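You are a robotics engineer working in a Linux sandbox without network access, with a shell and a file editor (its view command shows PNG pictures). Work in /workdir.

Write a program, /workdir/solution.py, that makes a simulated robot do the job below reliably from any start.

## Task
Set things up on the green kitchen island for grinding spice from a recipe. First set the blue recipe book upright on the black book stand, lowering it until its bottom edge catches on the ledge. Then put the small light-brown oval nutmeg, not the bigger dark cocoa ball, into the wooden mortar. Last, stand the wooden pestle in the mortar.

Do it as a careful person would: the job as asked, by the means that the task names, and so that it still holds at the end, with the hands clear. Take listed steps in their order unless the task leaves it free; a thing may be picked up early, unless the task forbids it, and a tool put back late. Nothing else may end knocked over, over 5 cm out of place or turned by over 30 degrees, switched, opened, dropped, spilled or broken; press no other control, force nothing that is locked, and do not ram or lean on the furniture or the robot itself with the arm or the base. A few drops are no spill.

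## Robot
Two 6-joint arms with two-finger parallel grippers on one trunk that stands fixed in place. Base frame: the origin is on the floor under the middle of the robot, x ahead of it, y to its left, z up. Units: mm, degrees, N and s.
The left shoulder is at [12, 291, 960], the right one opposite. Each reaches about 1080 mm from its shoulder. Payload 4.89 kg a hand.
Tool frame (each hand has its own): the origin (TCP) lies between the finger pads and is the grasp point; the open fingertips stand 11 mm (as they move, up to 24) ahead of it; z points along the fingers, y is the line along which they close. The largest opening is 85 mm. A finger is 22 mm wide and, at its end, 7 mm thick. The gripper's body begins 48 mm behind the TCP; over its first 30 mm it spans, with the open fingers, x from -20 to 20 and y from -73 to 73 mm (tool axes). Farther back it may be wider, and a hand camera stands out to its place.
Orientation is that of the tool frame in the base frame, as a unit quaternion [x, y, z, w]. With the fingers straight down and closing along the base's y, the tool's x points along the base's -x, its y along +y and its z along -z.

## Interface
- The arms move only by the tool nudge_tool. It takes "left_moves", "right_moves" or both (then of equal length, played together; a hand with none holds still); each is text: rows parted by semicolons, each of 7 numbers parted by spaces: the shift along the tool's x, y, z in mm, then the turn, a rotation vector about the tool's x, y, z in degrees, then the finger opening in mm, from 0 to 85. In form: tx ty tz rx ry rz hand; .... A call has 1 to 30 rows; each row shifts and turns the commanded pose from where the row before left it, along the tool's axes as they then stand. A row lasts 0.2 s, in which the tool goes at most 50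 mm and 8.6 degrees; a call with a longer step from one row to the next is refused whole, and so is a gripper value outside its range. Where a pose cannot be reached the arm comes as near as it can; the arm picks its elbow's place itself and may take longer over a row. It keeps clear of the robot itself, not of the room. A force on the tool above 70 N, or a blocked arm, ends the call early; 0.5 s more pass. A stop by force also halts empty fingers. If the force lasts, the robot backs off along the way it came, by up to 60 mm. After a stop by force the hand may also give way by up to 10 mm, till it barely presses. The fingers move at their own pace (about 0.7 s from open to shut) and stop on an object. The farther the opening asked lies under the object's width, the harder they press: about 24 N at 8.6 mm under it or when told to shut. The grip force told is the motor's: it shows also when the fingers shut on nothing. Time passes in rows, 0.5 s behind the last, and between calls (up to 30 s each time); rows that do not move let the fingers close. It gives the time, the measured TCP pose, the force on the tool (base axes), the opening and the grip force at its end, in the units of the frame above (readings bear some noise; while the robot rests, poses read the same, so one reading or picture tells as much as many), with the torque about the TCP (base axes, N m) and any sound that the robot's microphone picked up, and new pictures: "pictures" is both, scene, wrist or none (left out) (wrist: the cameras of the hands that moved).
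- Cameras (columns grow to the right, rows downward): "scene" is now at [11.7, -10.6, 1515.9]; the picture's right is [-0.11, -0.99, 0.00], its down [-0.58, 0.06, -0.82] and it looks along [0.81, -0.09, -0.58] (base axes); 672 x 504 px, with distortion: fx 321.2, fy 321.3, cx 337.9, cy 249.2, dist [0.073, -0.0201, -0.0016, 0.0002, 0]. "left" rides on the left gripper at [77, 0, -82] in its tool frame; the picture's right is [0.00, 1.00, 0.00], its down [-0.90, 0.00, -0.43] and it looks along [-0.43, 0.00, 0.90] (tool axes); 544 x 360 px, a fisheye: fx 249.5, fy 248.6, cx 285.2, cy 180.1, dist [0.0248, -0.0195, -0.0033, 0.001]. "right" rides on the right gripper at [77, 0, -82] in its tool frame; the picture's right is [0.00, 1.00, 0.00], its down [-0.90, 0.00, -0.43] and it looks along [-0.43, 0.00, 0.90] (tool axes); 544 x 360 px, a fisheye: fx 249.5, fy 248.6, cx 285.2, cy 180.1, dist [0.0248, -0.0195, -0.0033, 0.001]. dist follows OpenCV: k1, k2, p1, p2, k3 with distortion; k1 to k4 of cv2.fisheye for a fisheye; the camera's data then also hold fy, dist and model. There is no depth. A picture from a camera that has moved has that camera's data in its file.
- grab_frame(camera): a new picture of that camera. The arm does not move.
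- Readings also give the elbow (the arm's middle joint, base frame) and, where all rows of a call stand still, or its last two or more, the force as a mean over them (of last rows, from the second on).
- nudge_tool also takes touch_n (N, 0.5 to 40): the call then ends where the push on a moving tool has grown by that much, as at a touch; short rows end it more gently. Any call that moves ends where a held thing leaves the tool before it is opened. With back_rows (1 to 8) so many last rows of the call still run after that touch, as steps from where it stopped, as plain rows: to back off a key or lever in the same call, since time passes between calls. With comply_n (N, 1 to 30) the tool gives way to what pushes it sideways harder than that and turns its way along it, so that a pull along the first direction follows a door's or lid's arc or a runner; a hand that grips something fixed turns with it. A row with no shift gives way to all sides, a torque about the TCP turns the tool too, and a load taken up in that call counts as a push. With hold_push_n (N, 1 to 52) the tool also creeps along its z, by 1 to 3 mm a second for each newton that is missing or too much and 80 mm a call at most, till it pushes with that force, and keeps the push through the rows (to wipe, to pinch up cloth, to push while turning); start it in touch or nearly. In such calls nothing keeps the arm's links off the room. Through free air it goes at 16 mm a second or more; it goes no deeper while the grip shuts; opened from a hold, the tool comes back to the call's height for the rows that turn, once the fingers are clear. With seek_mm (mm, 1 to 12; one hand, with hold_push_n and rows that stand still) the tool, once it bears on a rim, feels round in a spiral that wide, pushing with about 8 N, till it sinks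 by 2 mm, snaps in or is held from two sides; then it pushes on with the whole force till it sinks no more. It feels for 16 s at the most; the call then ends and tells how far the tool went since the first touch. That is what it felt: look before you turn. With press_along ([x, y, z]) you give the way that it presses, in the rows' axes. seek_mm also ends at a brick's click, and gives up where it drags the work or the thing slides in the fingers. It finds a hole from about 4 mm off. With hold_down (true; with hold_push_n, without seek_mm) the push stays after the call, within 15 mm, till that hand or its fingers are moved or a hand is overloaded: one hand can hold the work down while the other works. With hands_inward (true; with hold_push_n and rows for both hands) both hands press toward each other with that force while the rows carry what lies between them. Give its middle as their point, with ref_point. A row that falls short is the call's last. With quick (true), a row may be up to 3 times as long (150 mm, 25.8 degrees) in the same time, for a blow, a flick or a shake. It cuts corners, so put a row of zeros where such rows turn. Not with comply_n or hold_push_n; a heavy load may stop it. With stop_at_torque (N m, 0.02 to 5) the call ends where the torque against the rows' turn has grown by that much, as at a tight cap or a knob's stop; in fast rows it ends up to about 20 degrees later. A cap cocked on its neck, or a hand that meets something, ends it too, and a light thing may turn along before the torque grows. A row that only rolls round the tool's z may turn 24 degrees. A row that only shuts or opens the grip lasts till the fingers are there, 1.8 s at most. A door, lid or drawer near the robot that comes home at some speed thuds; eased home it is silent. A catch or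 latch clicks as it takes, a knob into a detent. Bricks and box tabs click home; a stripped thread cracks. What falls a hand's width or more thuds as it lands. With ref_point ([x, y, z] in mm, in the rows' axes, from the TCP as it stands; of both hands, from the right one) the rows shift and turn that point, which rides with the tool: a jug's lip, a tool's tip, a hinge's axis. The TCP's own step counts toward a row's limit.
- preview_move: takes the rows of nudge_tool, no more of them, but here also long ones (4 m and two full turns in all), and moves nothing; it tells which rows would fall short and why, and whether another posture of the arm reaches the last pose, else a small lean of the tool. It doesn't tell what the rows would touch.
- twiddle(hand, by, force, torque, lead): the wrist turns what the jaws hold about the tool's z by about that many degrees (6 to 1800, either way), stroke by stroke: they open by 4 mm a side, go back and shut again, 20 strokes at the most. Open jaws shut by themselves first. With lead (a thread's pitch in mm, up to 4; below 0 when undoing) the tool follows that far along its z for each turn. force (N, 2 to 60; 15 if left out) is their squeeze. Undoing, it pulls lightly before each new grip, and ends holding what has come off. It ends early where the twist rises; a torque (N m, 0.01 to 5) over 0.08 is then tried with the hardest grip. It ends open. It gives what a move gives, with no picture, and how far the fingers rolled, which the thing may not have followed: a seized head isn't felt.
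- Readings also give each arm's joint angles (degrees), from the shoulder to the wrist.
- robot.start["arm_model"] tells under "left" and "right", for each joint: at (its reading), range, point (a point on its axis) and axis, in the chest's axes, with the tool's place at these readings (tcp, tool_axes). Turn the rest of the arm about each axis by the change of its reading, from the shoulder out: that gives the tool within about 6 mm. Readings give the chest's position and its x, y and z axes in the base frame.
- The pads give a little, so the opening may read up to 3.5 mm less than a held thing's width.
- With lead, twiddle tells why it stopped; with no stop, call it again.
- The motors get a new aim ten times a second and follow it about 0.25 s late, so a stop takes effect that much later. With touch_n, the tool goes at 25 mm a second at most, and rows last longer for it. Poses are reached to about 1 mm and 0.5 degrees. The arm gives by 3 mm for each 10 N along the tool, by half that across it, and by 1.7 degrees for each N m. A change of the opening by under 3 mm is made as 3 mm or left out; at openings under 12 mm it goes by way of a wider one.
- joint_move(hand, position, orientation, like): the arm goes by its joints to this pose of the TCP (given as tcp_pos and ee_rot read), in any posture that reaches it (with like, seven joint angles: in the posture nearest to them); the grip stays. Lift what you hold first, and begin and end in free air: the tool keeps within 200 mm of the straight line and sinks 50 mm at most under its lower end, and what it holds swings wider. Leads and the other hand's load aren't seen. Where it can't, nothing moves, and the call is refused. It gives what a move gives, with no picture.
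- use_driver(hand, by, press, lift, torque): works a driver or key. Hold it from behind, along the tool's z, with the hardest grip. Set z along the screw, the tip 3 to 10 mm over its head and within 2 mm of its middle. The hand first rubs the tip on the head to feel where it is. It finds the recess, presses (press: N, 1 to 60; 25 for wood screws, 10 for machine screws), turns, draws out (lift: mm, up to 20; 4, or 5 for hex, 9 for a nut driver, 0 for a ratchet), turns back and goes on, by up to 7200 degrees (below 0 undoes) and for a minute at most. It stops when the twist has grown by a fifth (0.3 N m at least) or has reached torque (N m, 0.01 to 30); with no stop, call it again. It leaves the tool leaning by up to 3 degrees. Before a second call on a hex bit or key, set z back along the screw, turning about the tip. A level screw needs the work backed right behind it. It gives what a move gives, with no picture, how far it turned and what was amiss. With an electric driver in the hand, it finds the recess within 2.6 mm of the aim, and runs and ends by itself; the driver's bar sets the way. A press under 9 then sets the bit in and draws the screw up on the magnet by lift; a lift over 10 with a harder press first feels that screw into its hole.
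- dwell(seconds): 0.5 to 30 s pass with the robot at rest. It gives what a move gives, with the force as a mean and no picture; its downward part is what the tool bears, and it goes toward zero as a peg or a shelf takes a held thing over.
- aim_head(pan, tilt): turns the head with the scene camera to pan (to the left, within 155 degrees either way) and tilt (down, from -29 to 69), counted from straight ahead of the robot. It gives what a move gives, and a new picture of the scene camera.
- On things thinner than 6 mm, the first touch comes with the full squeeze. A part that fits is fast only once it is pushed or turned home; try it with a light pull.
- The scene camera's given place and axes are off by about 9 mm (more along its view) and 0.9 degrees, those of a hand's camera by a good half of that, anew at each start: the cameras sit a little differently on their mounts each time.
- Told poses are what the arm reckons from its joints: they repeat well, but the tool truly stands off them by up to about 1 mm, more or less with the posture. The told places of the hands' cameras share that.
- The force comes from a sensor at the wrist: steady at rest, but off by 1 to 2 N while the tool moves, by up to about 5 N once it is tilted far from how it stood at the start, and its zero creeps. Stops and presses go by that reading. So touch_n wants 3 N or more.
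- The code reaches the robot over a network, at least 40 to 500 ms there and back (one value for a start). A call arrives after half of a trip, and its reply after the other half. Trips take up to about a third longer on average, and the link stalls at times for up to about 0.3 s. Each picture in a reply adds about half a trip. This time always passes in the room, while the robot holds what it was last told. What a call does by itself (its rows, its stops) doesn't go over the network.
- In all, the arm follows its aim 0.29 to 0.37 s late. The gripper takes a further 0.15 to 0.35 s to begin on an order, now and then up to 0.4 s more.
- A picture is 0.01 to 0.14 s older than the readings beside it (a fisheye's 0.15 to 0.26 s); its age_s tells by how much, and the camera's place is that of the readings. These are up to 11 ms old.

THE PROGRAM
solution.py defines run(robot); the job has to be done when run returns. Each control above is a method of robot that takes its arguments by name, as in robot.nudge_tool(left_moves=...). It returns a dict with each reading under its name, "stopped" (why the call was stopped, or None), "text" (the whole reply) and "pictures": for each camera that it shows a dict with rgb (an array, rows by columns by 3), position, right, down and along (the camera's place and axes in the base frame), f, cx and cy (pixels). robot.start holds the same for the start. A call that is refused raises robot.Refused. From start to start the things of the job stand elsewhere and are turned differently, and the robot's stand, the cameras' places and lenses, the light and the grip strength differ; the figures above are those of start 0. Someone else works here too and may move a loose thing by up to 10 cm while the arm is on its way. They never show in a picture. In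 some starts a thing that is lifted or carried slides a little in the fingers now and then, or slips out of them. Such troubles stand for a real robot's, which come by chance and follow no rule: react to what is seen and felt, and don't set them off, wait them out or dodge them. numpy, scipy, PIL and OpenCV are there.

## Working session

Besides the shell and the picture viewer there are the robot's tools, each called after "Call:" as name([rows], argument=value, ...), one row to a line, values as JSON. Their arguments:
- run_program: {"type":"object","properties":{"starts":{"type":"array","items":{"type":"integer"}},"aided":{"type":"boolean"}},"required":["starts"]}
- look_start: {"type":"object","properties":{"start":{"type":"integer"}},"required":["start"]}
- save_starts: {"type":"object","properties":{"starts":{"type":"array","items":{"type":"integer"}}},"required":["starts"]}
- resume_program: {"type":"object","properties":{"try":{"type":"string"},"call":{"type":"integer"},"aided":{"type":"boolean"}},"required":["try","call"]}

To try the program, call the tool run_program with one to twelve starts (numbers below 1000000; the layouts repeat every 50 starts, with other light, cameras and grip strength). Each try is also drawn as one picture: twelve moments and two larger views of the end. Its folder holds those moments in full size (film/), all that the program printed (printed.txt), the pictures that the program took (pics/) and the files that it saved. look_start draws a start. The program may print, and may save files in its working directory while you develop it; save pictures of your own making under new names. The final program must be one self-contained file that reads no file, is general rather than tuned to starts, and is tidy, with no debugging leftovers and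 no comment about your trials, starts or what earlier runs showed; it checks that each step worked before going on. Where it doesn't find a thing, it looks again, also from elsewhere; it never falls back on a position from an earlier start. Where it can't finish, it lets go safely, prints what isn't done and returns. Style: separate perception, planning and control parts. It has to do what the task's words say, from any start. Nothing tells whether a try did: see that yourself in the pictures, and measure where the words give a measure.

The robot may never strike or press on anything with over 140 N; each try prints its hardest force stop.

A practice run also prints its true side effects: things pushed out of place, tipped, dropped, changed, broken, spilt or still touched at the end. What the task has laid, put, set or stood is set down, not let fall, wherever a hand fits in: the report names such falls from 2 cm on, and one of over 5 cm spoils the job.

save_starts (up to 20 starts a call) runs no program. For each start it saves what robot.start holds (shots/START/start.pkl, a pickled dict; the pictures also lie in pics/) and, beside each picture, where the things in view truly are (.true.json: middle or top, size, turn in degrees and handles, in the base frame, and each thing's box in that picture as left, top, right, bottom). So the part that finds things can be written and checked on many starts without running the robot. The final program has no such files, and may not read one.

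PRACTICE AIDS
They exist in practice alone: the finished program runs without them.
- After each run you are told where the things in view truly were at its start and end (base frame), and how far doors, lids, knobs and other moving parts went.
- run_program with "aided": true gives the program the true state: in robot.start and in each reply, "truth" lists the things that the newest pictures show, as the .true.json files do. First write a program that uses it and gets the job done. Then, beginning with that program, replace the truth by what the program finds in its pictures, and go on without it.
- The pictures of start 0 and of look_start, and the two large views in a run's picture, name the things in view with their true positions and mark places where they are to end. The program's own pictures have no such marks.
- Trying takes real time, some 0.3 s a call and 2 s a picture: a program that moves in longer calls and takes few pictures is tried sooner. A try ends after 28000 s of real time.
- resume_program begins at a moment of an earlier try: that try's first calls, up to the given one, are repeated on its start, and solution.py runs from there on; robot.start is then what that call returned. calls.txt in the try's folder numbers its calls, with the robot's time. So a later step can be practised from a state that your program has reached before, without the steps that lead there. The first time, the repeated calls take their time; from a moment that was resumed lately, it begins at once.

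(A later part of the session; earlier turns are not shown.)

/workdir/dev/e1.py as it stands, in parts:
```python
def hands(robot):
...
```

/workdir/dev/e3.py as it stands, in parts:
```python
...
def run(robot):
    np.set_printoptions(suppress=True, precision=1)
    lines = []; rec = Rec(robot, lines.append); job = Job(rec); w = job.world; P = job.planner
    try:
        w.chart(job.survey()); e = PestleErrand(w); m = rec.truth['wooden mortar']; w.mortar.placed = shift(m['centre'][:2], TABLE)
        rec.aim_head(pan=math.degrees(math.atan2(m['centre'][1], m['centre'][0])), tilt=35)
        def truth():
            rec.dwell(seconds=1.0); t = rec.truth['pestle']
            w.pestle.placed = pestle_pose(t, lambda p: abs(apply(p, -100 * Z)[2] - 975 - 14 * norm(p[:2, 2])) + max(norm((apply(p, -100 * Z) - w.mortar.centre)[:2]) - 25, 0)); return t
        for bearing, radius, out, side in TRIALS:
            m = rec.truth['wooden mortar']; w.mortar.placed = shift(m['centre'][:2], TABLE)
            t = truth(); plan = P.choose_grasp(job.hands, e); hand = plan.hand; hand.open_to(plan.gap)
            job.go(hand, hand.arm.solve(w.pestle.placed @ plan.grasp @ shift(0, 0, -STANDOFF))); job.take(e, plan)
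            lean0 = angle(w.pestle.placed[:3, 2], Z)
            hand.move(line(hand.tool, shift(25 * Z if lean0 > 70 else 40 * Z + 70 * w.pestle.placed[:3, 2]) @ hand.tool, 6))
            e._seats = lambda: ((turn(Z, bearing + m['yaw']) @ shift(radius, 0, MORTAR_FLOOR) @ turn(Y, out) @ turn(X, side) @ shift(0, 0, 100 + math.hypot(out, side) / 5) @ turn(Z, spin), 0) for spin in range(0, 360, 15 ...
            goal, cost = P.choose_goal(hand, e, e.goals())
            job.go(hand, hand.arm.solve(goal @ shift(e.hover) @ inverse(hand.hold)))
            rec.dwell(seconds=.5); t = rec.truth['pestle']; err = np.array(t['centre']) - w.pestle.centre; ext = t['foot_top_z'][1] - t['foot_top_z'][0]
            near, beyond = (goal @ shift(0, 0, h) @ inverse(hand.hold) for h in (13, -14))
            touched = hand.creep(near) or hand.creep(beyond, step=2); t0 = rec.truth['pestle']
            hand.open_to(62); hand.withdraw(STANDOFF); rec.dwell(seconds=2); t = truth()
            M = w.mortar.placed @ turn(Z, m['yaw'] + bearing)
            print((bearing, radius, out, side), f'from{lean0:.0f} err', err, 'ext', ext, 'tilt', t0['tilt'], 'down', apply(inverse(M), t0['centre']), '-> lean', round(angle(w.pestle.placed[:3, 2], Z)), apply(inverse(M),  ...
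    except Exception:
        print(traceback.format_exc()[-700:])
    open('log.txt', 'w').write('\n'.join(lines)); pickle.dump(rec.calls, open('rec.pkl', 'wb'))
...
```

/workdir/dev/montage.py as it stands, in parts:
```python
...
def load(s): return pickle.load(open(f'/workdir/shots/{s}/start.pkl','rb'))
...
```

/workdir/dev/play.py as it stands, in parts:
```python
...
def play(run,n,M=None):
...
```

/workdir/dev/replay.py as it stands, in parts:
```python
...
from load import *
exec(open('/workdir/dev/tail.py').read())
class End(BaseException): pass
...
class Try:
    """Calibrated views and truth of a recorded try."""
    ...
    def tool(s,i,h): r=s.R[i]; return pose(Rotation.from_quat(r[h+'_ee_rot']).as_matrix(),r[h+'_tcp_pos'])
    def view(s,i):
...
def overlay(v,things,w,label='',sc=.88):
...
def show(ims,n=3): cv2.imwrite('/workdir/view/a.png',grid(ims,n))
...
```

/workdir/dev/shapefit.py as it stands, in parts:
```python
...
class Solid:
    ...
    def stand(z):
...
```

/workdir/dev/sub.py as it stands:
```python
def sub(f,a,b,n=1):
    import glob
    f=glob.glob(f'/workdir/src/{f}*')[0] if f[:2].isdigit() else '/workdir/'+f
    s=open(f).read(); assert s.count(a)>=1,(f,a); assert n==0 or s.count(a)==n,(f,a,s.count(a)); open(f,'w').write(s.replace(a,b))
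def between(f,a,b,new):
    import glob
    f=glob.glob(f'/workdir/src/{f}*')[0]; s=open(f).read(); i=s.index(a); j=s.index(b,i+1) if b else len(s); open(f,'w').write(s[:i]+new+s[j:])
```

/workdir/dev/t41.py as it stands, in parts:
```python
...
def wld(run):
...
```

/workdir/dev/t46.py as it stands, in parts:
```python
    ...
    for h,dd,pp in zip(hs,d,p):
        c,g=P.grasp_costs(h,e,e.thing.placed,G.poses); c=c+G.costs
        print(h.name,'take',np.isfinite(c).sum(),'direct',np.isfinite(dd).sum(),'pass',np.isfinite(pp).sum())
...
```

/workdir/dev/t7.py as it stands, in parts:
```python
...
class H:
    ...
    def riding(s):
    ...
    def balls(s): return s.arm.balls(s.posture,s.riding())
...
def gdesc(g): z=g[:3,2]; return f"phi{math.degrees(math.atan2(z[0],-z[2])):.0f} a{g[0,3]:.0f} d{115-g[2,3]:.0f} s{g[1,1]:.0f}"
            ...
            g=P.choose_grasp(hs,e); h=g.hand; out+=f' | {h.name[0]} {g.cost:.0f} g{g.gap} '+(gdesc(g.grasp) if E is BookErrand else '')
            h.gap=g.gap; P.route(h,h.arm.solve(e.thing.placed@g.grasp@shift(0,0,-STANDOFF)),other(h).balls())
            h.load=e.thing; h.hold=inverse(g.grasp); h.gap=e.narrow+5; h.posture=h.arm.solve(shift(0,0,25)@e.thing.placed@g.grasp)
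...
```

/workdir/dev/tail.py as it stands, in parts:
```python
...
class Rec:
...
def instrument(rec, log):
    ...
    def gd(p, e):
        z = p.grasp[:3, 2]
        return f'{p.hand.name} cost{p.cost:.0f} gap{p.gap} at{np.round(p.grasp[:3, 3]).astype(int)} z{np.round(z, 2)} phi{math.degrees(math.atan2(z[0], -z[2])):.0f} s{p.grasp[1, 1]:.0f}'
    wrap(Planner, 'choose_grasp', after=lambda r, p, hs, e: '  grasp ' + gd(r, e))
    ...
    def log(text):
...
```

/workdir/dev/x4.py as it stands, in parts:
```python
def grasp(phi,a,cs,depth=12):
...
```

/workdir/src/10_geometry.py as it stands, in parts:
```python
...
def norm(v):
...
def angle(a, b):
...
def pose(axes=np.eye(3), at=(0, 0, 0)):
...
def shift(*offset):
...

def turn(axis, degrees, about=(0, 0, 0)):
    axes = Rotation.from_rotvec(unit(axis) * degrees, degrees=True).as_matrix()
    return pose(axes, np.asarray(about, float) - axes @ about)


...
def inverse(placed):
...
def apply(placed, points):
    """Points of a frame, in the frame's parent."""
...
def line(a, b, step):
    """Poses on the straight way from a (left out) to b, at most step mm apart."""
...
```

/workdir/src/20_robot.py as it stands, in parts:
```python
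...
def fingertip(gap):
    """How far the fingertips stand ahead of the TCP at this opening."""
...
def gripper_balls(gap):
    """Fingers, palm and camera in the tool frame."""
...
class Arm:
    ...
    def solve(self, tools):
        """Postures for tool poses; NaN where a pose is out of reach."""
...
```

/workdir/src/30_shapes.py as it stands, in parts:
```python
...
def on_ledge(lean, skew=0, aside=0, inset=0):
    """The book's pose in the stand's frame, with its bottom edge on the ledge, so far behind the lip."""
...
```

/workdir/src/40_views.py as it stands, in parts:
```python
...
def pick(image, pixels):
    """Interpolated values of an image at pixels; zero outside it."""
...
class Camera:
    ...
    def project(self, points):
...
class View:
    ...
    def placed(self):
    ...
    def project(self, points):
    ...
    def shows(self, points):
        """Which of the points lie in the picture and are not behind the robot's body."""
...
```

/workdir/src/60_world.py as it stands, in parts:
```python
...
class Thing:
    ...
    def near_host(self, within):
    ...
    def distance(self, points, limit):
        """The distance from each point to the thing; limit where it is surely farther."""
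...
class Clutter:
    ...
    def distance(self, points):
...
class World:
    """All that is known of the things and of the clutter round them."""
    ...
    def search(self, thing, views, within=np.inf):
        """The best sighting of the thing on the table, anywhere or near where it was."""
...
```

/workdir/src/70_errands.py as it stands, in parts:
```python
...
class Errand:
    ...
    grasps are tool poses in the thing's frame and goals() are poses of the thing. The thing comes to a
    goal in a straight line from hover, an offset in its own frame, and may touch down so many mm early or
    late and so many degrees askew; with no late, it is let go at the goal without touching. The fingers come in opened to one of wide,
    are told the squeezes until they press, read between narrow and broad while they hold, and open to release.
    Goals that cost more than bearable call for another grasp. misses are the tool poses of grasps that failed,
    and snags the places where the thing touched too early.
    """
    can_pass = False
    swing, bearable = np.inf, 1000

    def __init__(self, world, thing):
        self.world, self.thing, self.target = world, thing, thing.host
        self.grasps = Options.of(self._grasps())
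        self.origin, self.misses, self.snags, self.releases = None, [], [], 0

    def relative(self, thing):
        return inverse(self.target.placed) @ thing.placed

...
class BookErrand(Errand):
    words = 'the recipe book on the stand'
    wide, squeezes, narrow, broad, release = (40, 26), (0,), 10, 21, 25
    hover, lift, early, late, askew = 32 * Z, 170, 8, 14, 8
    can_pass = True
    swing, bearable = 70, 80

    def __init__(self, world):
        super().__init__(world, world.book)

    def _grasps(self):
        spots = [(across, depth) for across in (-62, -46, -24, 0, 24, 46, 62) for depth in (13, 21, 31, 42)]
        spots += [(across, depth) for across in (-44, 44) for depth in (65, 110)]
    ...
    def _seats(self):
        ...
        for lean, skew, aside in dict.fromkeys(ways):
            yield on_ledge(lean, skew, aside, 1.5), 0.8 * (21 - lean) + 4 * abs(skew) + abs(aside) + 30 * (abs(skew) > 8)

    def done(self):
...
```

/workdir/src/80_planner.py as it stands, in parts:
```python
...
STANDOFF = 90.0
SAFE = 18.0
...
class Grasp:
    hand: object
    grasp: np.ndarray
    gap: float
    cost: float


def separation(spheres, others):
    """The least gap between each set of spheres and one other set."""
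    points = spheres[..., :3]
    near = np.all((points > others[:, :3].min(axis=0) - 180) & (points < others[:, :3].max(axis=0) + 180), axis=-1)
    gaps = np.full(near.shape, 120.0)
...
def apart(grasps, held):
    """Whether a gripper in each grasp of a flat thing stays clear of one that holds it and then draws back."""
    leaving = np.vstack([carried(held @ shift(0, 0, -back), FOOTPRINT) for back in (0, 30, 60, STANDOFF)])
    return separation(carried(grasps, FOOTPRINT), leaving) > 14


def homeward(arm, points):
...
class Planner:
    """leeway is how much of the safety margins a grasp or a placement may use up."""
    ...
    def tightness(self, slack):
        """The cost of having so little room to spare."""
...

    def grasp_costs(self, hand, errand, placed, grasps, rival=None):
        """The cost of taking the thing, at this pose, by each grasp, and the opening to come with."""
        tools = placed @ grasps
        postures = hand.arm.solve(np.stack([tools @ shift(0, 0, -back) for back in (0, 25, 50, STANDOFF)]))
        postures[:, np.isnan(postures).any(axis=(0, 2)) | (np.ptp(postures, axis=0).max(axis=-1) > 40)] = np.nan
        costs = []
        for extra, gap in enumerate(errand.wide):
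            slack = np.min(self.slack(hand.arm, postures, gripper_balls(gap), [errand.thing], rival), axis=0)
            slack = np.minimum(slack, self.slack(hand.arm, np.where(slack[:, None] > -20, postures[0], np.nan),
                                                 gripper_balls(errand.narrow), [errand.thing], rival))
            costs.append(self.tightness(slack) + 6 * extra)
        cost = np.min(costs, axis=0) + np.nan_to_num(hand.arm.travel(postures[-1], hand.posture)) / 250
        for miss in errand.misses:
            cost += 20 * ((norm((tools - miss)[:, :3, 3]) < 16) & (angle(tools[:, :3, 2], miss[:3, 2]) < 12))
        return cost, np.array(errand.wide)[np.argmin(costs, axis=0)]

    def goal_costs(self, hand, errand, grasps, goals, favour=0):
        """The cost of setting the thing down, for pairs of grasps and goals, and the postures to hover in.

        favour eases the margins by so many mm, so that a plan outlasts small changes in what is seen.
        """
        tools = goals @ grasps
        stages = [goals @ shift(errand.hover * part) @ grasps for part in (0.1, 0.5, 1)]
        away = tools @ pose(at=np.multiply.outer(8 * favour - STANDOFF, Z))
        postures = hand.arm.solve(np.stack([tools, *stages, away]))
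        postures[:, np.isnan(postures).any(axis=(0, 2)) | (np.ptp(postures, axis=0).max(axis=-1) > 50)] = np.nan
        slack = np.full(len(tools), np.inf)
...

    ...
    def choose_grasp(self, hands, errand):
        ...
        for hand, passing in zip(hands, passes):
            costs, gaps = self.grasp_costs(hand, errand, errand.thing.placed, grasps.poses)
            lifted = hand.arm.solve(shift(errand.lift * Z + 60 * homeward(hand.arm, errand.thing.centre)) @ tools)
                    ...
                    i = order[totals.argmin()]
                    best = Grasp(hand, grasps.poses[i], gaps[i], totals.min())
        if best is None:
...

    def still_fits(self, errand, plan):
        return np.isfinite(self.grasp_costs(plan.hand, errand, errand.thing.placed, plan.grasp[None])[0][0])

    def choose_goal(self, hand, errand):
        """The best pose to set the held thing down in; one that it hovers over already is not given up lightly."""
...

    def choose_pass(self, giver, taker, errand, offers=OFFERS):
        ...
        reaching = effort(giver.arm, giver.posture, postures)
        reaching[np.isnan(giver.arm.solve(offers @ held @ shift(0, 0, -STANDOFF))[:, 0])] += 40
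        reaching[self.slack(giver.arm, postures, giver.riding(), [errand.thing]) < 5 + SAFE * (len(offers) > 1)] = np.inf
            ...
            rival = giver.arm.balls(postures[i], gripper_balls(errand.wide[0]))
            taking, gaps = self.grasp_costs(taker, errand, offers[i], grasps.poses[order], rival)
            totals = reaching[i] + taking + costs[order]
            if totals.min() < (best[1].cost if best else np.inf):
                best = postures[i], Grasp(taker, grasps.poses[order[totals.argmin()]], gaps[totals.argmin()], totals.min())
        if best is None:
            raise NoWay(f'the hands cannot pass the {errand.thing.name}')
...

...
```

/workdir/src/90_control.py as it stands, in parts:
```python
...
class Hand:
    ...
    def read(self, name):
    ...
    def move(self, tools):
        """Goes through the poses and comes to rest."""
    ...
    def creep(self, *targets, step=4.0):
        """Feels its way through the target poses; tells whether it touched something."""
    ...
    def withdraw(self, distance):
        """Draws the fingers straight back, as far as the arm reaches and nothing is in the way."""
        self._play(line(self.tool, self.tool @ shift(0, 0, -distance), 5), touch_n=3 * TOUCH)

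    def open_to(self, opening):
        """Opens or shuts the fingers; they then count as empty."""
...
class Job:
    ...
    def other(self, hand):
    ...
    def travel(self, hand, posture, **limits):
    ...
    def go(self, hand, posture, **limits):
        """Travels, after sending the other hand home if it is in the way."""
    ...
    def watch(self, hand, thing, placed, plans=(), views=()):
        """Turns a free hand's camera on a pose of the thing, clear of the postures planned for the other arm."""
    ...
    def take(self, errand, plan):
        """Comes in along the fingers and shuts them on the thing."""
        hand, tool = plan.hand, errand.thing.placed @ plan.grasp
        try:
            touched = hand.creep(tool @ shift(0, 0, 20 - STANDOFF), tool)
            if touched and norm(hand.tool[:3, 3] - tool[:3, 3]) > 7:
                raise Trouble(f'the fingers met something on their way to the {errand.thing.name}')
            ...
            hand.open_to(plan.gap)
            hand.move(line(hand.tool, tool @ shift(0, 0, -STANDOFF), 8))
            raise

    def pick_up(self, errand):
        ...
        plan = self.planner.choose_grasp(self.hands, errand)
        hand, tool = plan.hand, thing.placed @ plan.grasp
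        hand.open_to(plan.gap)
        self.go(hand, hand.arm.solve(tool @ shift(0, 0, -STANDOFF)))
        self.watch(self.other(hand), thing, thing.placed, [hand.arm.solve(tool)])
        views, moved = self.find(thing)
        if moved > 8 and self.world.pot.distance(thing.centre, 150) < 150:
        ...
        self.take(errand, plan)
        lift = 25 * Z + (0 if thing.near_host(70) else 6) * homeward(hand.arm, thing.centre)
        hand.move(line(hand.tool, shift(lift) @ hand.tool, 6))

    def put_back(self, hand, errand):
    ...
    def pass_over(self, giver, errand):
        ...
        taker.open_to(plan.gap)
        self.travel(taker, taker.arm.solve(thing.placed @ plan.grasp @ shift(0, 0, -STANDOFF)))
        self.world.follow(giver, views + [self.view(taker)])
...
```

```bash
cd /workdir/dev; cat > t47.py <<'E'
from t41 import *
from t7 import H,gdesc
w,tr=wld(sys.argv[1]); P=Planner(w); e=BookErrand(w); G=e.grasps
for h in (H('right'),H('left')):
  rows=[]
  for g,c in zip(G.poses,G.costs):
    T=e.thing.placed@g; backs=np.arange(0,91,10); q=h.arm.solve(np.array([T@shift(0,0,-b) for b in backs]))
    ok=~np.isnan(q[:,0])
    if not ok[0] or g[1,1]<0 or g[2,3]<70: continue
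    B=h.arm.balls(q[ok],gripper_balls(26)); d=lambda f:np.min(f(B[...,:3])-1.15*B[...,3])
    dp,dc=d(lambda p:w.pot.distance(p,130)),d(w.clutter.distance)
    if dp>-4: rows.append(f'{gdesc(g)[:-3]} c{c:.0f} back{backs[ok].max()} pot{dp:.0f} cl{dc:.0f}')
  print(h.name,*rows,sep=' | ')
E
python t47.py 018_start36
```

```text
right | phi-30 a0 d31 c7 back20 pot10 cl36 | phi-15 a0 d31 c7 back10 pot10 cl39 | phi0 a0 d31 c7 back10 pot11 cl43 | phi15 a0 d31 c7 back10 pot10 cl39 | phi30 a0 d31 c7 back20 pot10 cl36 | phi-30 a-24 d31 c8 back30 pot4 cl38 | phi-15 a-24 d31 c8 back10 pot6 cl40 | phi0 a-24 d31 c8 back10 pot7 cl40 | phi15 a-24 d31 c8 back10 pot7 cl39 | phi30 a-24 d31 c8 back20 pot8 cl36 | phi-30 a24 d31 c8 back20 pot8 cl33 | phi-15 a24 d31 c8 back10 pot8 cl39 | phi0 a24 d31 c8 back10 pot7 cl40 | phi15 a24 d31 c8 back10 pot6 cl40 | phi-30 a-46 d31 c9 back30 pot-2 cl36 | phi-15 a-46 d31 c9 back10 pot-3 cl39 | phi0 a-46 d31 c9 back0 pot0 cl40 | phi15 a-46 d31 c9 back0 pot1 cl40 | phi30 a-46 d31 c9 back10 pot2 cl41 | phi-75 a46 d31 c9 back90 pot-2 cl-3 | phi-30 a46 d31 c9 back10 pot2 cl29 | phi-15 a46 d31 c9 back10 pot1 cl34 | phi0 a46 d31 c9 back10 pot0 cl37 | phi15 a46 d31 c9 back20 pot-2 cl39 | phi15 a-62 d31 c13 back0 pot-4 cl44 | phi30 a-62 d31 c13 back10 pot-3 cl47 | phi45 a-62 d31 c13 back20 pot-2 cl50 | phi60 a-62 d31 c13 back40 pot-0 cl53 | phi-75 a62 d31 c13 back80 pot-1 cl-4 | phi-60 a62 d31 c13 back50 pot-0 cl11 | phi-45 a62 d31 c13 back20 pot-2 cl20 | phi-30 a62 d31 c13 back10 pot-3 cl25 | phi-15 a62 d31 c13 back10 pot-4 cl30 | phi-30 a0 d21 c18 back10 pot10 cl41 | phi-15 a0 d21 c18 back0 pot10 cl44 | phi0 a0 d21 c18 back0 pot11 cl47 | phi15 a0 d21 c18 back0 pot10 cl44 | phi30 a0 d21 c18 back10 pot11 cl41 | phi45 a0 d21 c18 back40 pot10 cl36 | phi-30 a-24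 d21 c19 back20 pot7 cl44 | phi-15 a-24 d21 c19 back0 pot6 cl44 | phi0 a-24 d21 c19 back0 pot7 cl44 | phi15 a-24 d21 c19 back0 pot8 cl43 | phi30 a-24 d21 c19 back10 pot9 cl41 | phi45 a-24 d21 c19 back30 pot10 cl39 | phi-45 a24 d21 c19 back30 pot10 cl32 | phi-30 a24 d21 c19 back10 pot9 cl39 | phi-15 a24 d21 c19 back0 pot8 cl43 | phi0 a24 d21 c19 back0 pot7 cl44 | phi15 a24 d21 c19 back0 pot6 cl45 | phi30 a24 d21 c19 back20 pot7 cl44 | phi-30 a-46 d21 c20 back20 pot2 cl41 | phi-15 a-46 d21 c20 back0 pot2 cl43 | phi30 a-46 d21 c20 back0 pot4 cl45 | phi45 a-46 d21 c20 back20 pot6 cl45 | phi60 a-46 d21 c20 back40 pot4 cl46 | phi-75 a46 d21 c20 back80 pot7 cl5 | phi-60 a46 d21 c20 back40 pot8 cl20 | phi-45 a46 d21 c20 back20 pot6 cl29 | phi-30 a46 d21 c20 back0 pot4 cl34 | phi-15 a46 d21 c20 back0 pot2 cl39 | phi0 a46 d21 c20 back0 pot2 cl41 | phi15 a46 d21 c20 back10 pot2 cl43 | phi-64 a68 d31 c23 back50 pot-1 cl8 | phi-70 a68 d31 c23 back60 pot0 cl2 | phi-76 a68 d31 c23 back80 pot-0 cl-5 | phi64 a-68 d31 c23 back40 pot-1 cl57 | phi70 a-68 d31 c23 back50 pot0 cl56 | phi-30 a-62 d21 c24 back20 pot0 cl41 | phi-15 a-62 d21 c24 back0 pot-0 cl43 | phi30 a-62 d21 c24 back0 pot0 cl49 | phi45 a-62 d21 c24 back10 pot2 cl51 | phi60 a-62 d21 c24 back30 pot5 cl53 | phi-75 a62 d21 c24 back70 pot8 cl5 | phi-60 a62 d21 c24 back30 pot5 cl19 | phi-45 a62 d21 c24 back10 pot2 cl26 | phi-30 a62 d21 c24 back0 pot0 cl31 | phi-15 a62 d21 c24 back0 pot0 cl34 | phi0 a62 d21 c24 back0 pot1 cl37 | phi15 a62 d21 c24 back10 pot0 cl39 | phi-64 a68 d21 c34 back40 pot5 cl15 | phi-70 a68 d21 c34 back50 pot7 cl10 | phi-76 a68 d21 c34 back60 pot8 cl4 | phi64 a-68 d21 c34 back30 pot5 cl57 | phi70 a-68 d21 c34 back40 pot4 cl58 | phi76 a-68 d21 c34 back50 pot-3 cl58 | phi-45 a0 d13 c36 back30 pot12 cl40 | phi-30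 a0 d13 c36 back10 pot12 cl45 | phi30 a0 d13 c36 back10 pot12 cl44 | phi45 a0 d13 c36 back30 pot12 cl40 | phi-30 a-24 d13 c37 back10 pot10 cl48 | phi30 a-24 d13 c37 back0 pot11 cl44 | phi45 a-24 d13 c37 back20 pot12 cl42 | phi-45 a24 d13 c37 back20 pot12 cl37 | phi-30 a24 d13 c37 back0 pot11 cl43 | phi15 a24 d13 c37 back0 pot10 cl48 | phi30 a24 d13 c37 back10 pot10 cl48 | phi-30 a-46 d13 c38 back10 pot7 cl44 | phi45 a-46 d13 c38 back10 pot9 cl48 | phi60 a-46 d13 c38 back30 pot10 cl48 | phi-75 a46 d13 c38 back70 pot14 cl12 | phi-60 a46 d13 c38 back30 pot12 cl26 | phi-45 a46 d13 c38 back10 pot10 cl34 | phi-30 a46 d13 c38 back0 pot8 cl39 | phi15 a46 d13 c38 back0 pot7 cl47 | phi30 a46 d13 c38 back20 pot7 cl45 | phi-30 a-62 d13 c42 back10 pot7 cl44 | phi45 a-62 d13 c42 back0 pot9 cl53 | phi60 a-62 d13 c42 back20 pot11 cl54 | phi-75 a62 d13 c42 back60 pot14 cl12 | phi-60 a62 d13 c42 back30 pot11 cl25 | phi-45 a62 d13 c42 back10 pot9 cl31 | phi15 a62 d13 c42 back0 pot7 cl43 | phi30 a62 d13 c42 back20 pot7 cl44 | phi-64 a68 d13 c52 back30 pot12 cl22 | phi-70 a68 d13 c52 back40 pot14 cl17 | phi-76 a68 d13 c52 back50 pot15 cl11 | phi64 a-68 d13 c52 back20 pot12 cl58 | phi70 a-68 d13 c52 back30 pot7 cl59 | phi76 a-68 d13 c52 back40 pot-1 cl59
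left | phi70 a-68 d31 c23 back90 pot0 cl56 | phi76 a-68 d21 c34 back90 pot-3 cl58
```

```bash
cd /workdir/dev; awk '$1+0>=137 && $1+0<=157' ../runs/020_start66/log.txt | cut -c1-160; cat > t45.py <<'E'
from play import *
M,job=play('020_start66',147); w=job.world; h=job.hands[1]; e=job.errand
rel=M.inverse(w.stand.placed)@w.book.placed; print(rel, h.posture)
print(M.apply(rel,M.BOOK_HALF*[(-1,-1,-1),(-1,1,-1),(1,-1,-1),(1,1,-1)]))
B=h.arm.balls(h.posture,M.gripper_balls(16)); loc=M.apply(M.inverse(h.tool),B[:,:3])
for name,d in [(t.name,t.distance(B[:,:3],130)) for t in (w.stand,w.mortar)]+[('clutter',w.clutter.distance(B[:,:3]))]:
    d=d-B[:,3]; i=np.argsort(d)[:3]; print(name,d[i],loc[i].round().tolist(),B[i,3],B[i[0],:3])
import pickle; pickle.dump([t.placed for t in w.things],open('/tmp/p.pkl','wb'))
E
python t45.py; cat > t44.py <<'E'
from replay import *
T=Try('020_start66'); w=World()
for t,p in zip(w.things,pickle.load(open('/tmp/p.pkl','rb'))): t.placed=p
show([overlay(T.view(i),[w.stand,w.book],w,str(i),1.3) for i in (146,147)],2)
E
python t44.py
```

```text
137   512     l 30 [ 946   68 1282] g0.00/16.1 29.1N F[-1.1, 2.7, -1.4] 
138   514     l 3 [ 946   71 1283] g0.00/16.1 28.7N F[-0.4, 2.6, -1.2] 
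139   519     r 21 [ 855  -89 1202] g40.0/40.2 0.0N F[-3.8, -1.2, -2.8] 
141   519   locate book stand v2 True [0.66/170] err[0 1 0] true[1010  -56 1041] yaw93.0 tilt0 up0
141   519   follow True [0.29/145 0.60/129 0.59/132] [ 0.1 -0.5  2.2 -0.2 -8.2  0.1] err[0 0 3] true[1008   30 1199] yaw119.0 tilt6
141   519   goal at[ 22  -2 121] up16
142   524     l 10 [ 965   29 1172] g0.00/16.1 29.1N F[-1.2, 3.9, -1.0] 
144   524   locate book stand v2 True [0.58/142 s0.61/143] err[0 1 0] true[1010  -56 1041] yaw93.0 tilt0 up0
144   524   follow True [0.56/120 0.55/118 0.55/118] [-0.6 -0.1  0.5 -0.1 -0.2 -0. ] err[1 0 1] true[1002  -34 1089] yaw102.0 tilt2
144   524   goal at[ 22  -2 121] up16
145   529     l 7T [ 968   31 1159] g0.00/16.1 28.9N F[-0.6, 4.6, 2.7] stopped in row 7 (left hand): the force on the tool changed by as much as was asked; the 
147   529   locate book stand v2 True [0.52/141 s0.55/141] err[0 1 0] true[1010  -56 1041] yaw93.0 tilt0 up0
147   529   follow True [0.55/110 0.56/112 0.56/112] [-0.1 -0.1  0.5  0.  -0.1 -0.1] err[ 1 -1  1] true[1005  -33 1076] yaw101.0 tilt2
148   534     l 4 [ 965   29 1172] g0.00/16.1 28.6N F[-1.3, 4.4, -2.3] 
148   534 PRINT Trying again: the recipe book did not come down on the book stand as it should.
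148   534 SET_DOWN recipe book
148   534   goal at[ 22  -2 121] up16
149   535     l 3 [ 965   29 1172] g0.00/16.1 28.4N F[-1.3, 4.4, -2.3] 
150   538     r 5 [ 856  -92 1201] g40.0/40.2 0.1N F[-3.7, -1.0, -2.4] 
152   538   locate book stand v2 True [0.53/143 s0.56/143] err[0 1 0] true[1010  -56 1041] yaw93.0 tilt0 up0
152   538   follow True [0.53/112 0.52/108 0.53/107] [-0.5  0.1 -0.3 -0.1 -0.2 -0.1] err[ 1 -1  1] true[1002  -34 1089] yaw102.0 tilt2
152   538   goal at[ 22  -2 121] up16
153   543     l 7T [ 968   31 1159] g0.00/16.1 28.8N F[-0.6, 3.6, 1.9] stopped in row 7 (left hand): the force on the tool changed by as much as was asked; the 
155   543   locate book stand v2 True [0.52/146 s0.54/145] err[0 1 0] true[1010  -56 1041] yaw93.0 tilt0 up0
155   543   follow True [0.53/109 0.53/109 0.53/109] [ 0.  -0.1  0.4  0.1 -0.1 -0. ] err[1 0 1] true[1005  -33 1076] yaw102.0 tilt2
156   548     l 4 [ 964   30 1174] g0.00/16.1 28.5N F[-1.6, 3.8, -1.5] 
156   548 PRINT Trying again: the recipe book did not come down on the book stand as it should.
156   548 SET_DOWN recipe book
156   548   goal at[ 22  -2 121] up16
157   549     l 3 [ 964   30 1174] g0.00/16.1 28.0N F[-1.4, 3.9, -1.6] 
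Trying again: there is no free way for the arm.
[[  1.   -0.1  -0.   21.7]
 [  0.1   1.    0.3   3.2]
 [  0.   -0.3   1.  137.2]
 [  0.    0.    0.    1. ]] [  2.3  66.1  20.1 132.9  25.1 122.9]
[[-51.3 -46.8  28.3]
 [-53.6 -31.6  24. ]
 [106.9 -23.2  28.9]
 [104.7  -7.9  24.6]]
book stand [5.3 5.3 6.2] [[-6.0, 12.0, 21.0], [-6.0, 12.0, 14.0], [-6.0, 12.0, 6.0]] [3.8 3.8 3.8] [ 964.4   11.3 1144.4]
mortar [66. 66. 66.] [[-30.0, 442.0, -410.0], [-53.0, 427.0, -470.0], [-6.0, 457.0, -351.0]] [64. 64. 64.] [ 445.3  332.  1132.2]
clutter [30.3 43.5 45.5] [[-106.0, 50.0, -375.0], [-99.0, 55.0, -357.0], [-99.0, 55.0, -357.0]] [46. 46. 44.] [ 839.6  401.7 1158.2]
```

View /workdir/view/a.png

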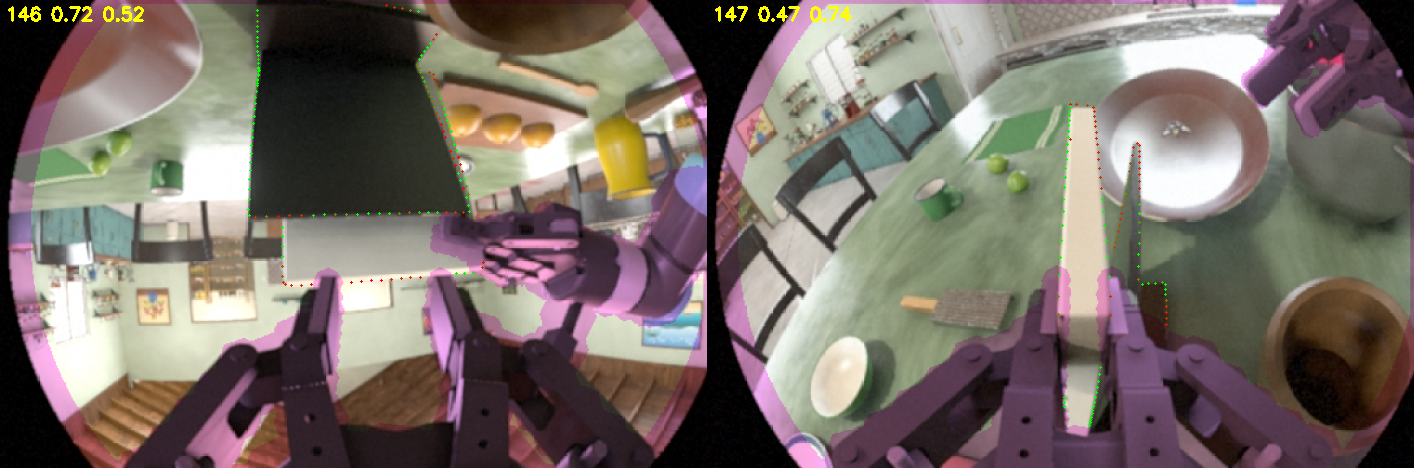

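```bash
cd /workdir/dev; python - <<'E'
import glob,re
for f in sorted(glob.glob('../runs/0[12]*/log.txt')):
    g=None; L=open(f).read().split('\n'); cur=''; seen=set()
    for i,l in enumerate(L):
        m=re.search(r'SET_DOWN (\w+)',l)
        if m: cur=m[1]
        if cur!='recipe': continue
        m=re.search(r'goal at\[(.*?)\] up(\d+)',l)
        if m: g=m[1].split()+[m[2]]
        if g and g[0]!='0' and re.search(r' [lr] \d+T',l) and 'g0.00' in l:
            nx=[x for x in L[i+1:i+5] if 'follow' in x]
            s=f"{f[8:-8]} {g} {l.split()[3]} {'touch' if 'stopped' in l else ''} {re.search(r'true.*',nx[0])[0] if nx else ''}"
            if s[:45] not in seen: print(s); seen.add(s[:45])
E
cat > t44.py <<'E'
from replay import *
ims=[]
for run in ('020_start52','020_start56','020_start69'):
    T=Try(run); s=T.truths[26]['book stand']; P=shift(s['centre'][:2],940)@turn(Z,s['yaw']); c=apply(P,[0,-20,20]); best=[]
    for i in T.shots:
        if i>48: break
        v=T.view(i); e=apply(inverse(P),v.eye)
        if v.shows(c[None])[0] and e[1]<60: best.append((norm(e),i))
    for _,i in sorted(best)[:2]:
        v=T.view(i); p=v.project(c).astype(int); r=int(130*250/norm(v.eye-c)); im=np.pad((255*(v.rgb[:,:,::-1]/255)**.5).astype(np.uint8),((200,200),(200,200),(0,0)))
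        ims.append(cv2.resize(im[p[1]+200-r:p[1]+200+r,p[0]+200-r:p[0]+200+r],(440,440),interpolation=cv2.INTER_CUBIC))
show(ims,3)
E
python t44.py
```

```text
016_start14 ['14', '-5', '120', '18'] 6T  true[ 809 -114 1064] yaw-159.0 tilt0
016_start14 ['14', '-5', '120', '18'] 14T touch true[ 809 -114 1064] yaw-159.0 tilt0
017_start16 ['12', '-2', '121', '16'] 6T  true[1010  -45 1065] yaw102.0 tilt2
017_start16 ['12', '-2', '121', '16'] 13T touch true[1010  -45 1065] yaw102.0 tilt2
018_start32 ['14', '-5', '120', '18'] 7T  true[ 824   -4 1064] yaw32.0 tilt0
018_start32 ['14', '-5', '120', '18'] 13T touch true[ 824   -4 1064] yaw32.0 tilt0
018_start33 ['-15', '-7', '122', '14'] 7T  true[ 858   15 1065] yaw-92.0 tilt4
018_start33 ['-15', '-7', '122', '14'] 14T touch true[ 858   15 1065] yaw-92.0 tilt4
020_start66 ['22', '-2', '121', '16'] 7T touch true[1005  -33 1076] yaw101.0 tilt2
020_start66 ['22', '-2', '121', '16'] 6T touch true[1005  -34 1076] yaw102.0 tilt2
020_start66 ['22', '-2', '121', '16'] 30T touch 
```

View /workdir/view/a.png

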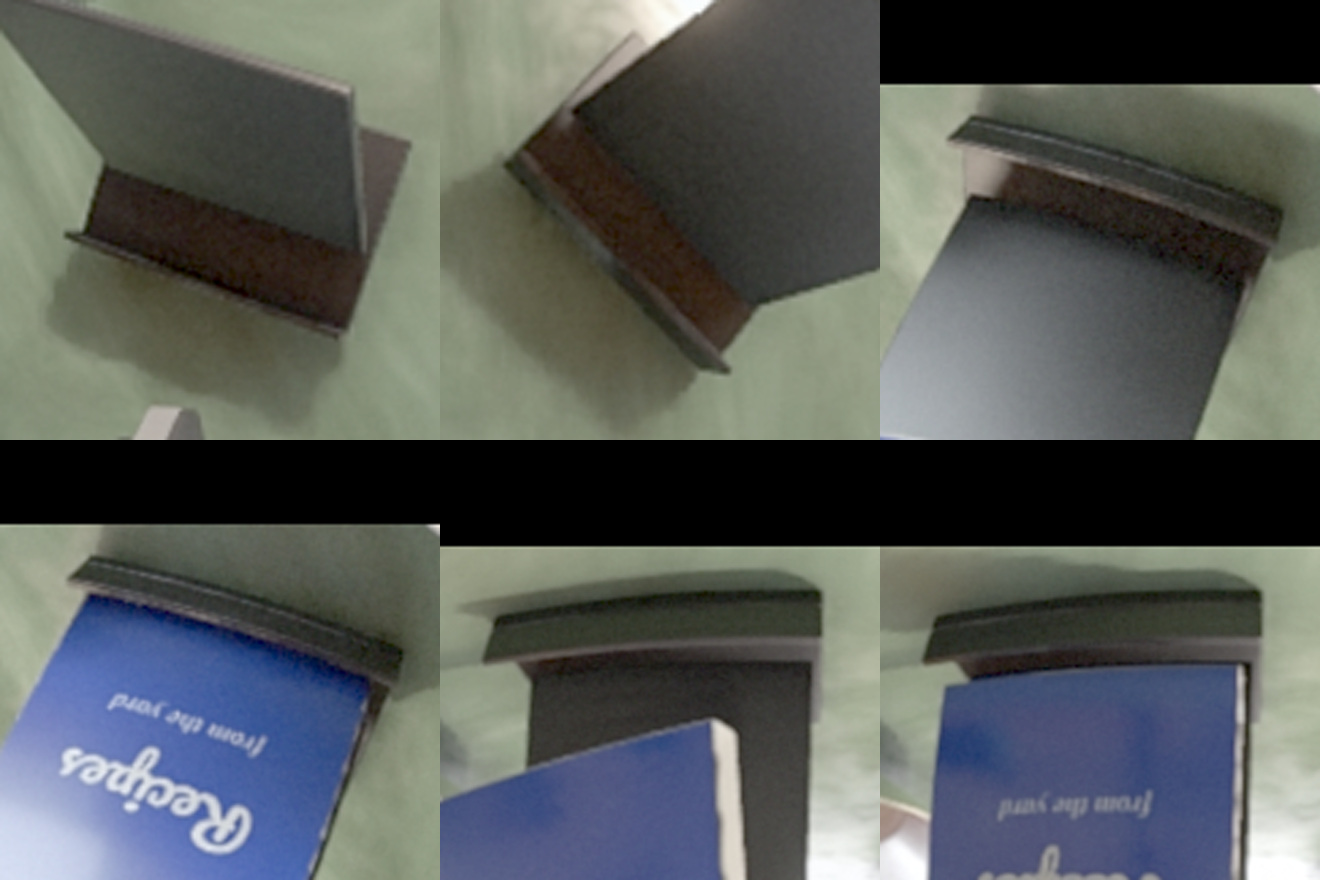

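```bash
cd /workdir/dev; cp -r ../src ../src_020; python - <<'E'
from sub import *
# per-grasp standoff
sub('80','''    gap: float
    cost: float
''','''    gap: float
    standoff: float
    cost: float

    def entry(self, placed):
        """Where the tool waits before it comes in on the thing, so placed."""
        return placed @ self.grasp @ backed(self.standoff)
''')
sub('10','''def turn(axis''','''def backed(distance):
    """The shift by which a tool draws back along its fingers."""
    return pose(at=np.multiply.outer(distance, -Z))


def turn(axis''')
between('80','    def grasp_costs','    def goal_costs','''    def grasp_costs(self, hand, errand, placed, grasps, rival=None):
        """The opening and the standoff to come with, and the cost, for taking the thing at this pose by each grasp.

        At the edge of the arm's reach the standoff is shorter, as long as the fingertips stay off the thing.
        """
        tools = placed @ grasps
        backs = np.arange(STANDOFF, 39, -10)
        standoffs = backs[np.isnan(hand.arm.solve(tools @ backed(backs[:, None]))[..., 0]).argmin(axis=0)]
        tips = apply(grasps @ backed(standoffs), [(side, 0, fingertip(errand.narrow)) for side in (-11, 0, 11)])
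        postures = hand.arm.solve(tools @ backed(np.outer((0, 0.28, 0.56, 1), standoffs)))
        postures[:, np.isnan(postures).any(axis=(0, 2)) | (np.ptp(postures, axis=0).max(axis=-1) > 40)
                 | (errand.thing.shape.distance(tips).min(axis=-1) < 7)] = np.nan
        costs = []
        for extra, gap in enumerate(errand.wide):
            slack = np.min(self.slack(hand.arm, postures, gripper_balls(gap), [errand.thing], rival), axis=0)
            slack = np.minimum(slack, self.slack(hand.arm, np.where(slack[:, None] > -20, postures[0], np.nan),
                                                 gripper_balls(errand.narrow), [errand.thing], rival))
            costs.append(self.tightness(slack) + 6 * extra)
        cost = (np.min(costs, axis=0) + 0.3 * (STANDOFF - standoffs)
                + np.nan_to_num(hand.arm.travel(postures[-1], hand.posture)) / 250)
        for miss in errand.misses:
            cost += 20 * ((norm((tools - miss)[:, :3, 3]) < 16) & (angle(tools[:, :3, 2], miss[:3, 2]) < 12))
        return np.array(errand.wide)[np.argmin(costs, axis=0)], standoffs, cost

''')
sub('80','''        away = tools @ pose(at=np.multiply.outer(8 * favour - STANDOFF, Z))
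        postures = hand.arm.solve(np.stack([tools, *stages, away]))
''','''        postures = hand.arm.solve(np.stack([tools, *stages, tools @ backed(STANDOFF - 8 * favour)]))
''')
sub('80','costs, gaps = self.grasp_costs(hand','gaps, standoffs, costs = self.grasp_costs(hand')
sub('80','Grasp(hand, grasps.poses[i], gaps[i], totals.min())','Grasp(hand, grasps.poses[i], gaps[i], standoffs[i], totals.min())')
sub('80','plan.grasp[None])[0][0])','plan.grasp[None])[-1][0])')
sub('80','''            taking, gaps = self.grasp_costs(taker, errand, offers[i], grasps.poses[order], rival)
            totals = reaching[i] + taking + costs[order]
            if totals.min() < (best[1].cost if best else np.inf):
                best = postures[i], Grasp(taker, grasps.poses[order[totals.argmin()]], gaps[totals.argmin()], totals.min())
''','''            gaps, standoffs, taking = self.grasp_costs(taker, errand, offers[i], grasps.poses[order], rival)
            totals = reaching[i] + taking + costs[order]
            if totals.min() < (best[1].cost if best else np.inf):
                k = totals.argmin()
                best = postures[i], Grasp(taker, grasps.poses[order[k]], gaps[k], standoffs[k], totals[k])
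''')
sub('80','held @ shift(0, 0, -back)','held @ backed(back)')
sub('80','held @ shift(0, 0, -STANDOFF)','held @ backed(STANDOFF)')
sub('80','''    def choose_goal(''','''    def way_up(self, hand, errand):
        """Tool poses that raise the held thing without turning it, as far as there is room and reach."""
        thing = errand.thing
        lift = errand.lift * (Z + (0 if thing.near_host(70) else 0.24) * homeward(hand.arm, thing.centre))
        tools = line(hand.tool, shift(lift) @ hand.tool, 6)
        slack = self.slack(hand.arm, hand.arm.solve(tools), hand.riding(), [thing])
        cramped = (slack < min(slack[0] - 2, SAFE)) | np.isinf(slack)
        return tools[:max(4, np.append(cramped, True).argmax())]

    def choose_goal(''')
sub('90','''            touched = hand.creep(tool @ shift(0, 0, 20 - STANDOFF), tool)
            if touched and norm(hand.tool[:3, 3] - tool[:3, 3]) > 7:''','''            touched = hand.creep(entry, tool)
            if touched and norm(hand.tool[:3, 3] - tool[:3, 3]) > errand.shortfall:''')
sub('90','''        hand, tool = plan.hand, errand.thing.placed @ plan.grasp
''','''        hand, entry, tool = plan.hand, plan.entry(errand.thing.placed), errand.thing.placed @ plan.grasp
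''')
sub('90','hand.move(line(hand.tool, tool @ shift(0, 0, -STANDOFF), 8))','hand.move(line(hand.tool, entry, 8))')
sub('90','''        hand, tool = plan.hand, thing.placed @ plan.grasp
        hand.open_to(plan.gap)
        self.go(hand, hand.arm.solve(tool @ shift(0, 0, -STANDOFF)))
        self.watch(self.other(hand), thing, thing.placed, [hand.arm.solve(tool)])
''','''        hand = plan.hand
        hand.open_to(plan.gap)
        self.go(hand, hand.arm.solve(plan.entry(thing.placed)))
        self.watch(self.other(hand), thing, thing.placed, [hand.arm.solve(thing.placed @ plan.grasp)])
''')
sub('90','''        lift = 25 * Z + (0 if thing.near_host(70) else 6) * homeward(hand.arm, thing.centre)
        hand.move(line(hand.tool, shift(lift) @ hand.tool, 6))
''','''        hand.move(self.planner.way_up(hand, errand))
''')
sub('90','taker.arm.solve(thing.placed @ plan.grasp @ shift(0, 0, -STANDOFF))','taker.arm.solve(plan.entry(thing.placed))')
sub('90','@ shift(0, 0, -STANDOFF)','@ backed(STANDOFF)',0)
sub('90','@ shift(0, 0, -distance)','@ backed(distance)')
sub('70','''    swing, bearable = np.inf, 1000
''','''    swing, bearable, shortfall = np.inf, 1000, 7
''')
sub('70','''    swing, bearable = 70, 80
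''','''    swing, bearable, shortfall = 70, 80, 14
''')
sub('70','''            yield on_ledge(lean, skew, aside, 1.5), 0.8 * (21 - lean) + 4 * abs(skew) + abs(aside) + 30 * (abs(skew) > 8)
''','''            seat = on_ledge(lean, skew, aside, 1.5)
            snagged = min(sum(norm(seat[:3, 3] - snag) < 2 for snag in self.snags), 2)
            yield seat, 0.8 * (21 - lean) + 4 * abs(skew) + abs(aside) + 30 * (abs(skew) > 8) + 12 * snagged

    @property
    def early(self):
        """If the book keeps touching early, it may slide the last bit once its edge is behind the lip."""
        return 8 if len(self.snags) < 3 else 18
''')
sub('70','hover, lift, early, late, askew = 32 * Z, 170, 8, 14, 8','hover, lift, late, askew = 32 * Z, 170, 14, 8')
sub('dev/t7.py','e.thing.placed@g.grasp@shift(0,0,-STANDOFF)','g.entry(e.thing.placed)')
sub('dev/t46.py','c,g=P.grasp','g,so,c=P.grasp')
sub('dev/tail.py',"gap{p.gap} at","gap{p.gap} so{p.standoff:.0f} at")
E
python t46.py 018_start36 | head -9; cat > t44.py <<'E'
from replay import *
T=Try('020_start81'); ims=[]
for i in (37,48,58,62):
    v=T.view(i); C=v.colours; t=v.tints-v.camera.table_colour
    ims+=[(255*(v.rgb[:,:,::-1]/255)**.8).astype(np.uint8),(255*np.dstack([C['paper'],C['band'],C['wood']])).astype(np.uint8),(255*np.clip(np.dstack([t[...,1]+.3,t[...,2]/2+.5,t[...,0]*1.5]),0,1)).astype(np.uint8)]
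    P=v.project(np.array([[508,-285,1034.],[508,-335,1064],[490,-235,1070],[600,-290,1000],[640,-290,1060]])); print(i,pick(t,P).round(2).tolist())
show([cv2.resize(i,None,fx=.8,fy=.8) for i in ims],3)
E
python t44.py | cut -c1-330 | sed 's/\(\.[0-9][0-9]\)[0-9]*/\1/g'
```

```text
leeway 0 bearable 80 378
left take 2 direct 62 pass 378
  take [('phi70 a-68 d31 s1', 49), ('phi70 a-68 d31 s-1', 50)]
  direct [('phi45 a-62 d42 s-1', 9), ('phi45 a-62 d42 s1', 9), ('phi60 a-62 d42 s-1', 9), ('phi60 a-62 d42 s1', 9), ('phi75 a-62 d42 s1', 13)]
  total [('phi70 a-68 d31 s1', 68), ('phi70 a-68 d31 s-1', 69)]
right take 8 direct 0 pass 378
  take [('phi-75 a46 d21 s1', 33), ('phi-75 a62 d21 s1', 40), ('phi-75 a46 d13 s1', 49), ('phi-76 a68 d21 s1', 55), ('phi-75 a62 d13 s1', 56)]
  direct []
  total [('phi-75 a46 d21 s1', 83), ('phi-75 a62 d21 s1', 90), ('phi-75 a46 d13 s1', 98), ('phi-76 a68 d21 s1', 105), ('phi-75 a62 d13 s1', 106)]
37 [[0.15, 0.18, 0.58], [0.12, 0.20, 0.51], [0.20, 0.12, 0.33], [0.31, 0.00, -0.91], [0.15, 0.07, -0.97]]
48 [[0.21, 0.09, 0.40], [0.21, 0.10, 0.30], [0.17, 0.18, 0.66], [0.40, -0.11, -1.21], [0.18, 0.07, -0.82]]
58 [[0.20, 0.05, 0.25], [0.23, 0.05, 0.17], [0.15, 0.17, 0.56], [0.40, -0.07, -1.39], [0.18, 0.12, -0.95]]
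62 [[0.21, 0.07, 0.28], [0.21, 0.07, 0.23], [0.15, 0.17, 0.56], [0.56, -0.18, -1.49], [0.20, -0.0, -1.39]]
```

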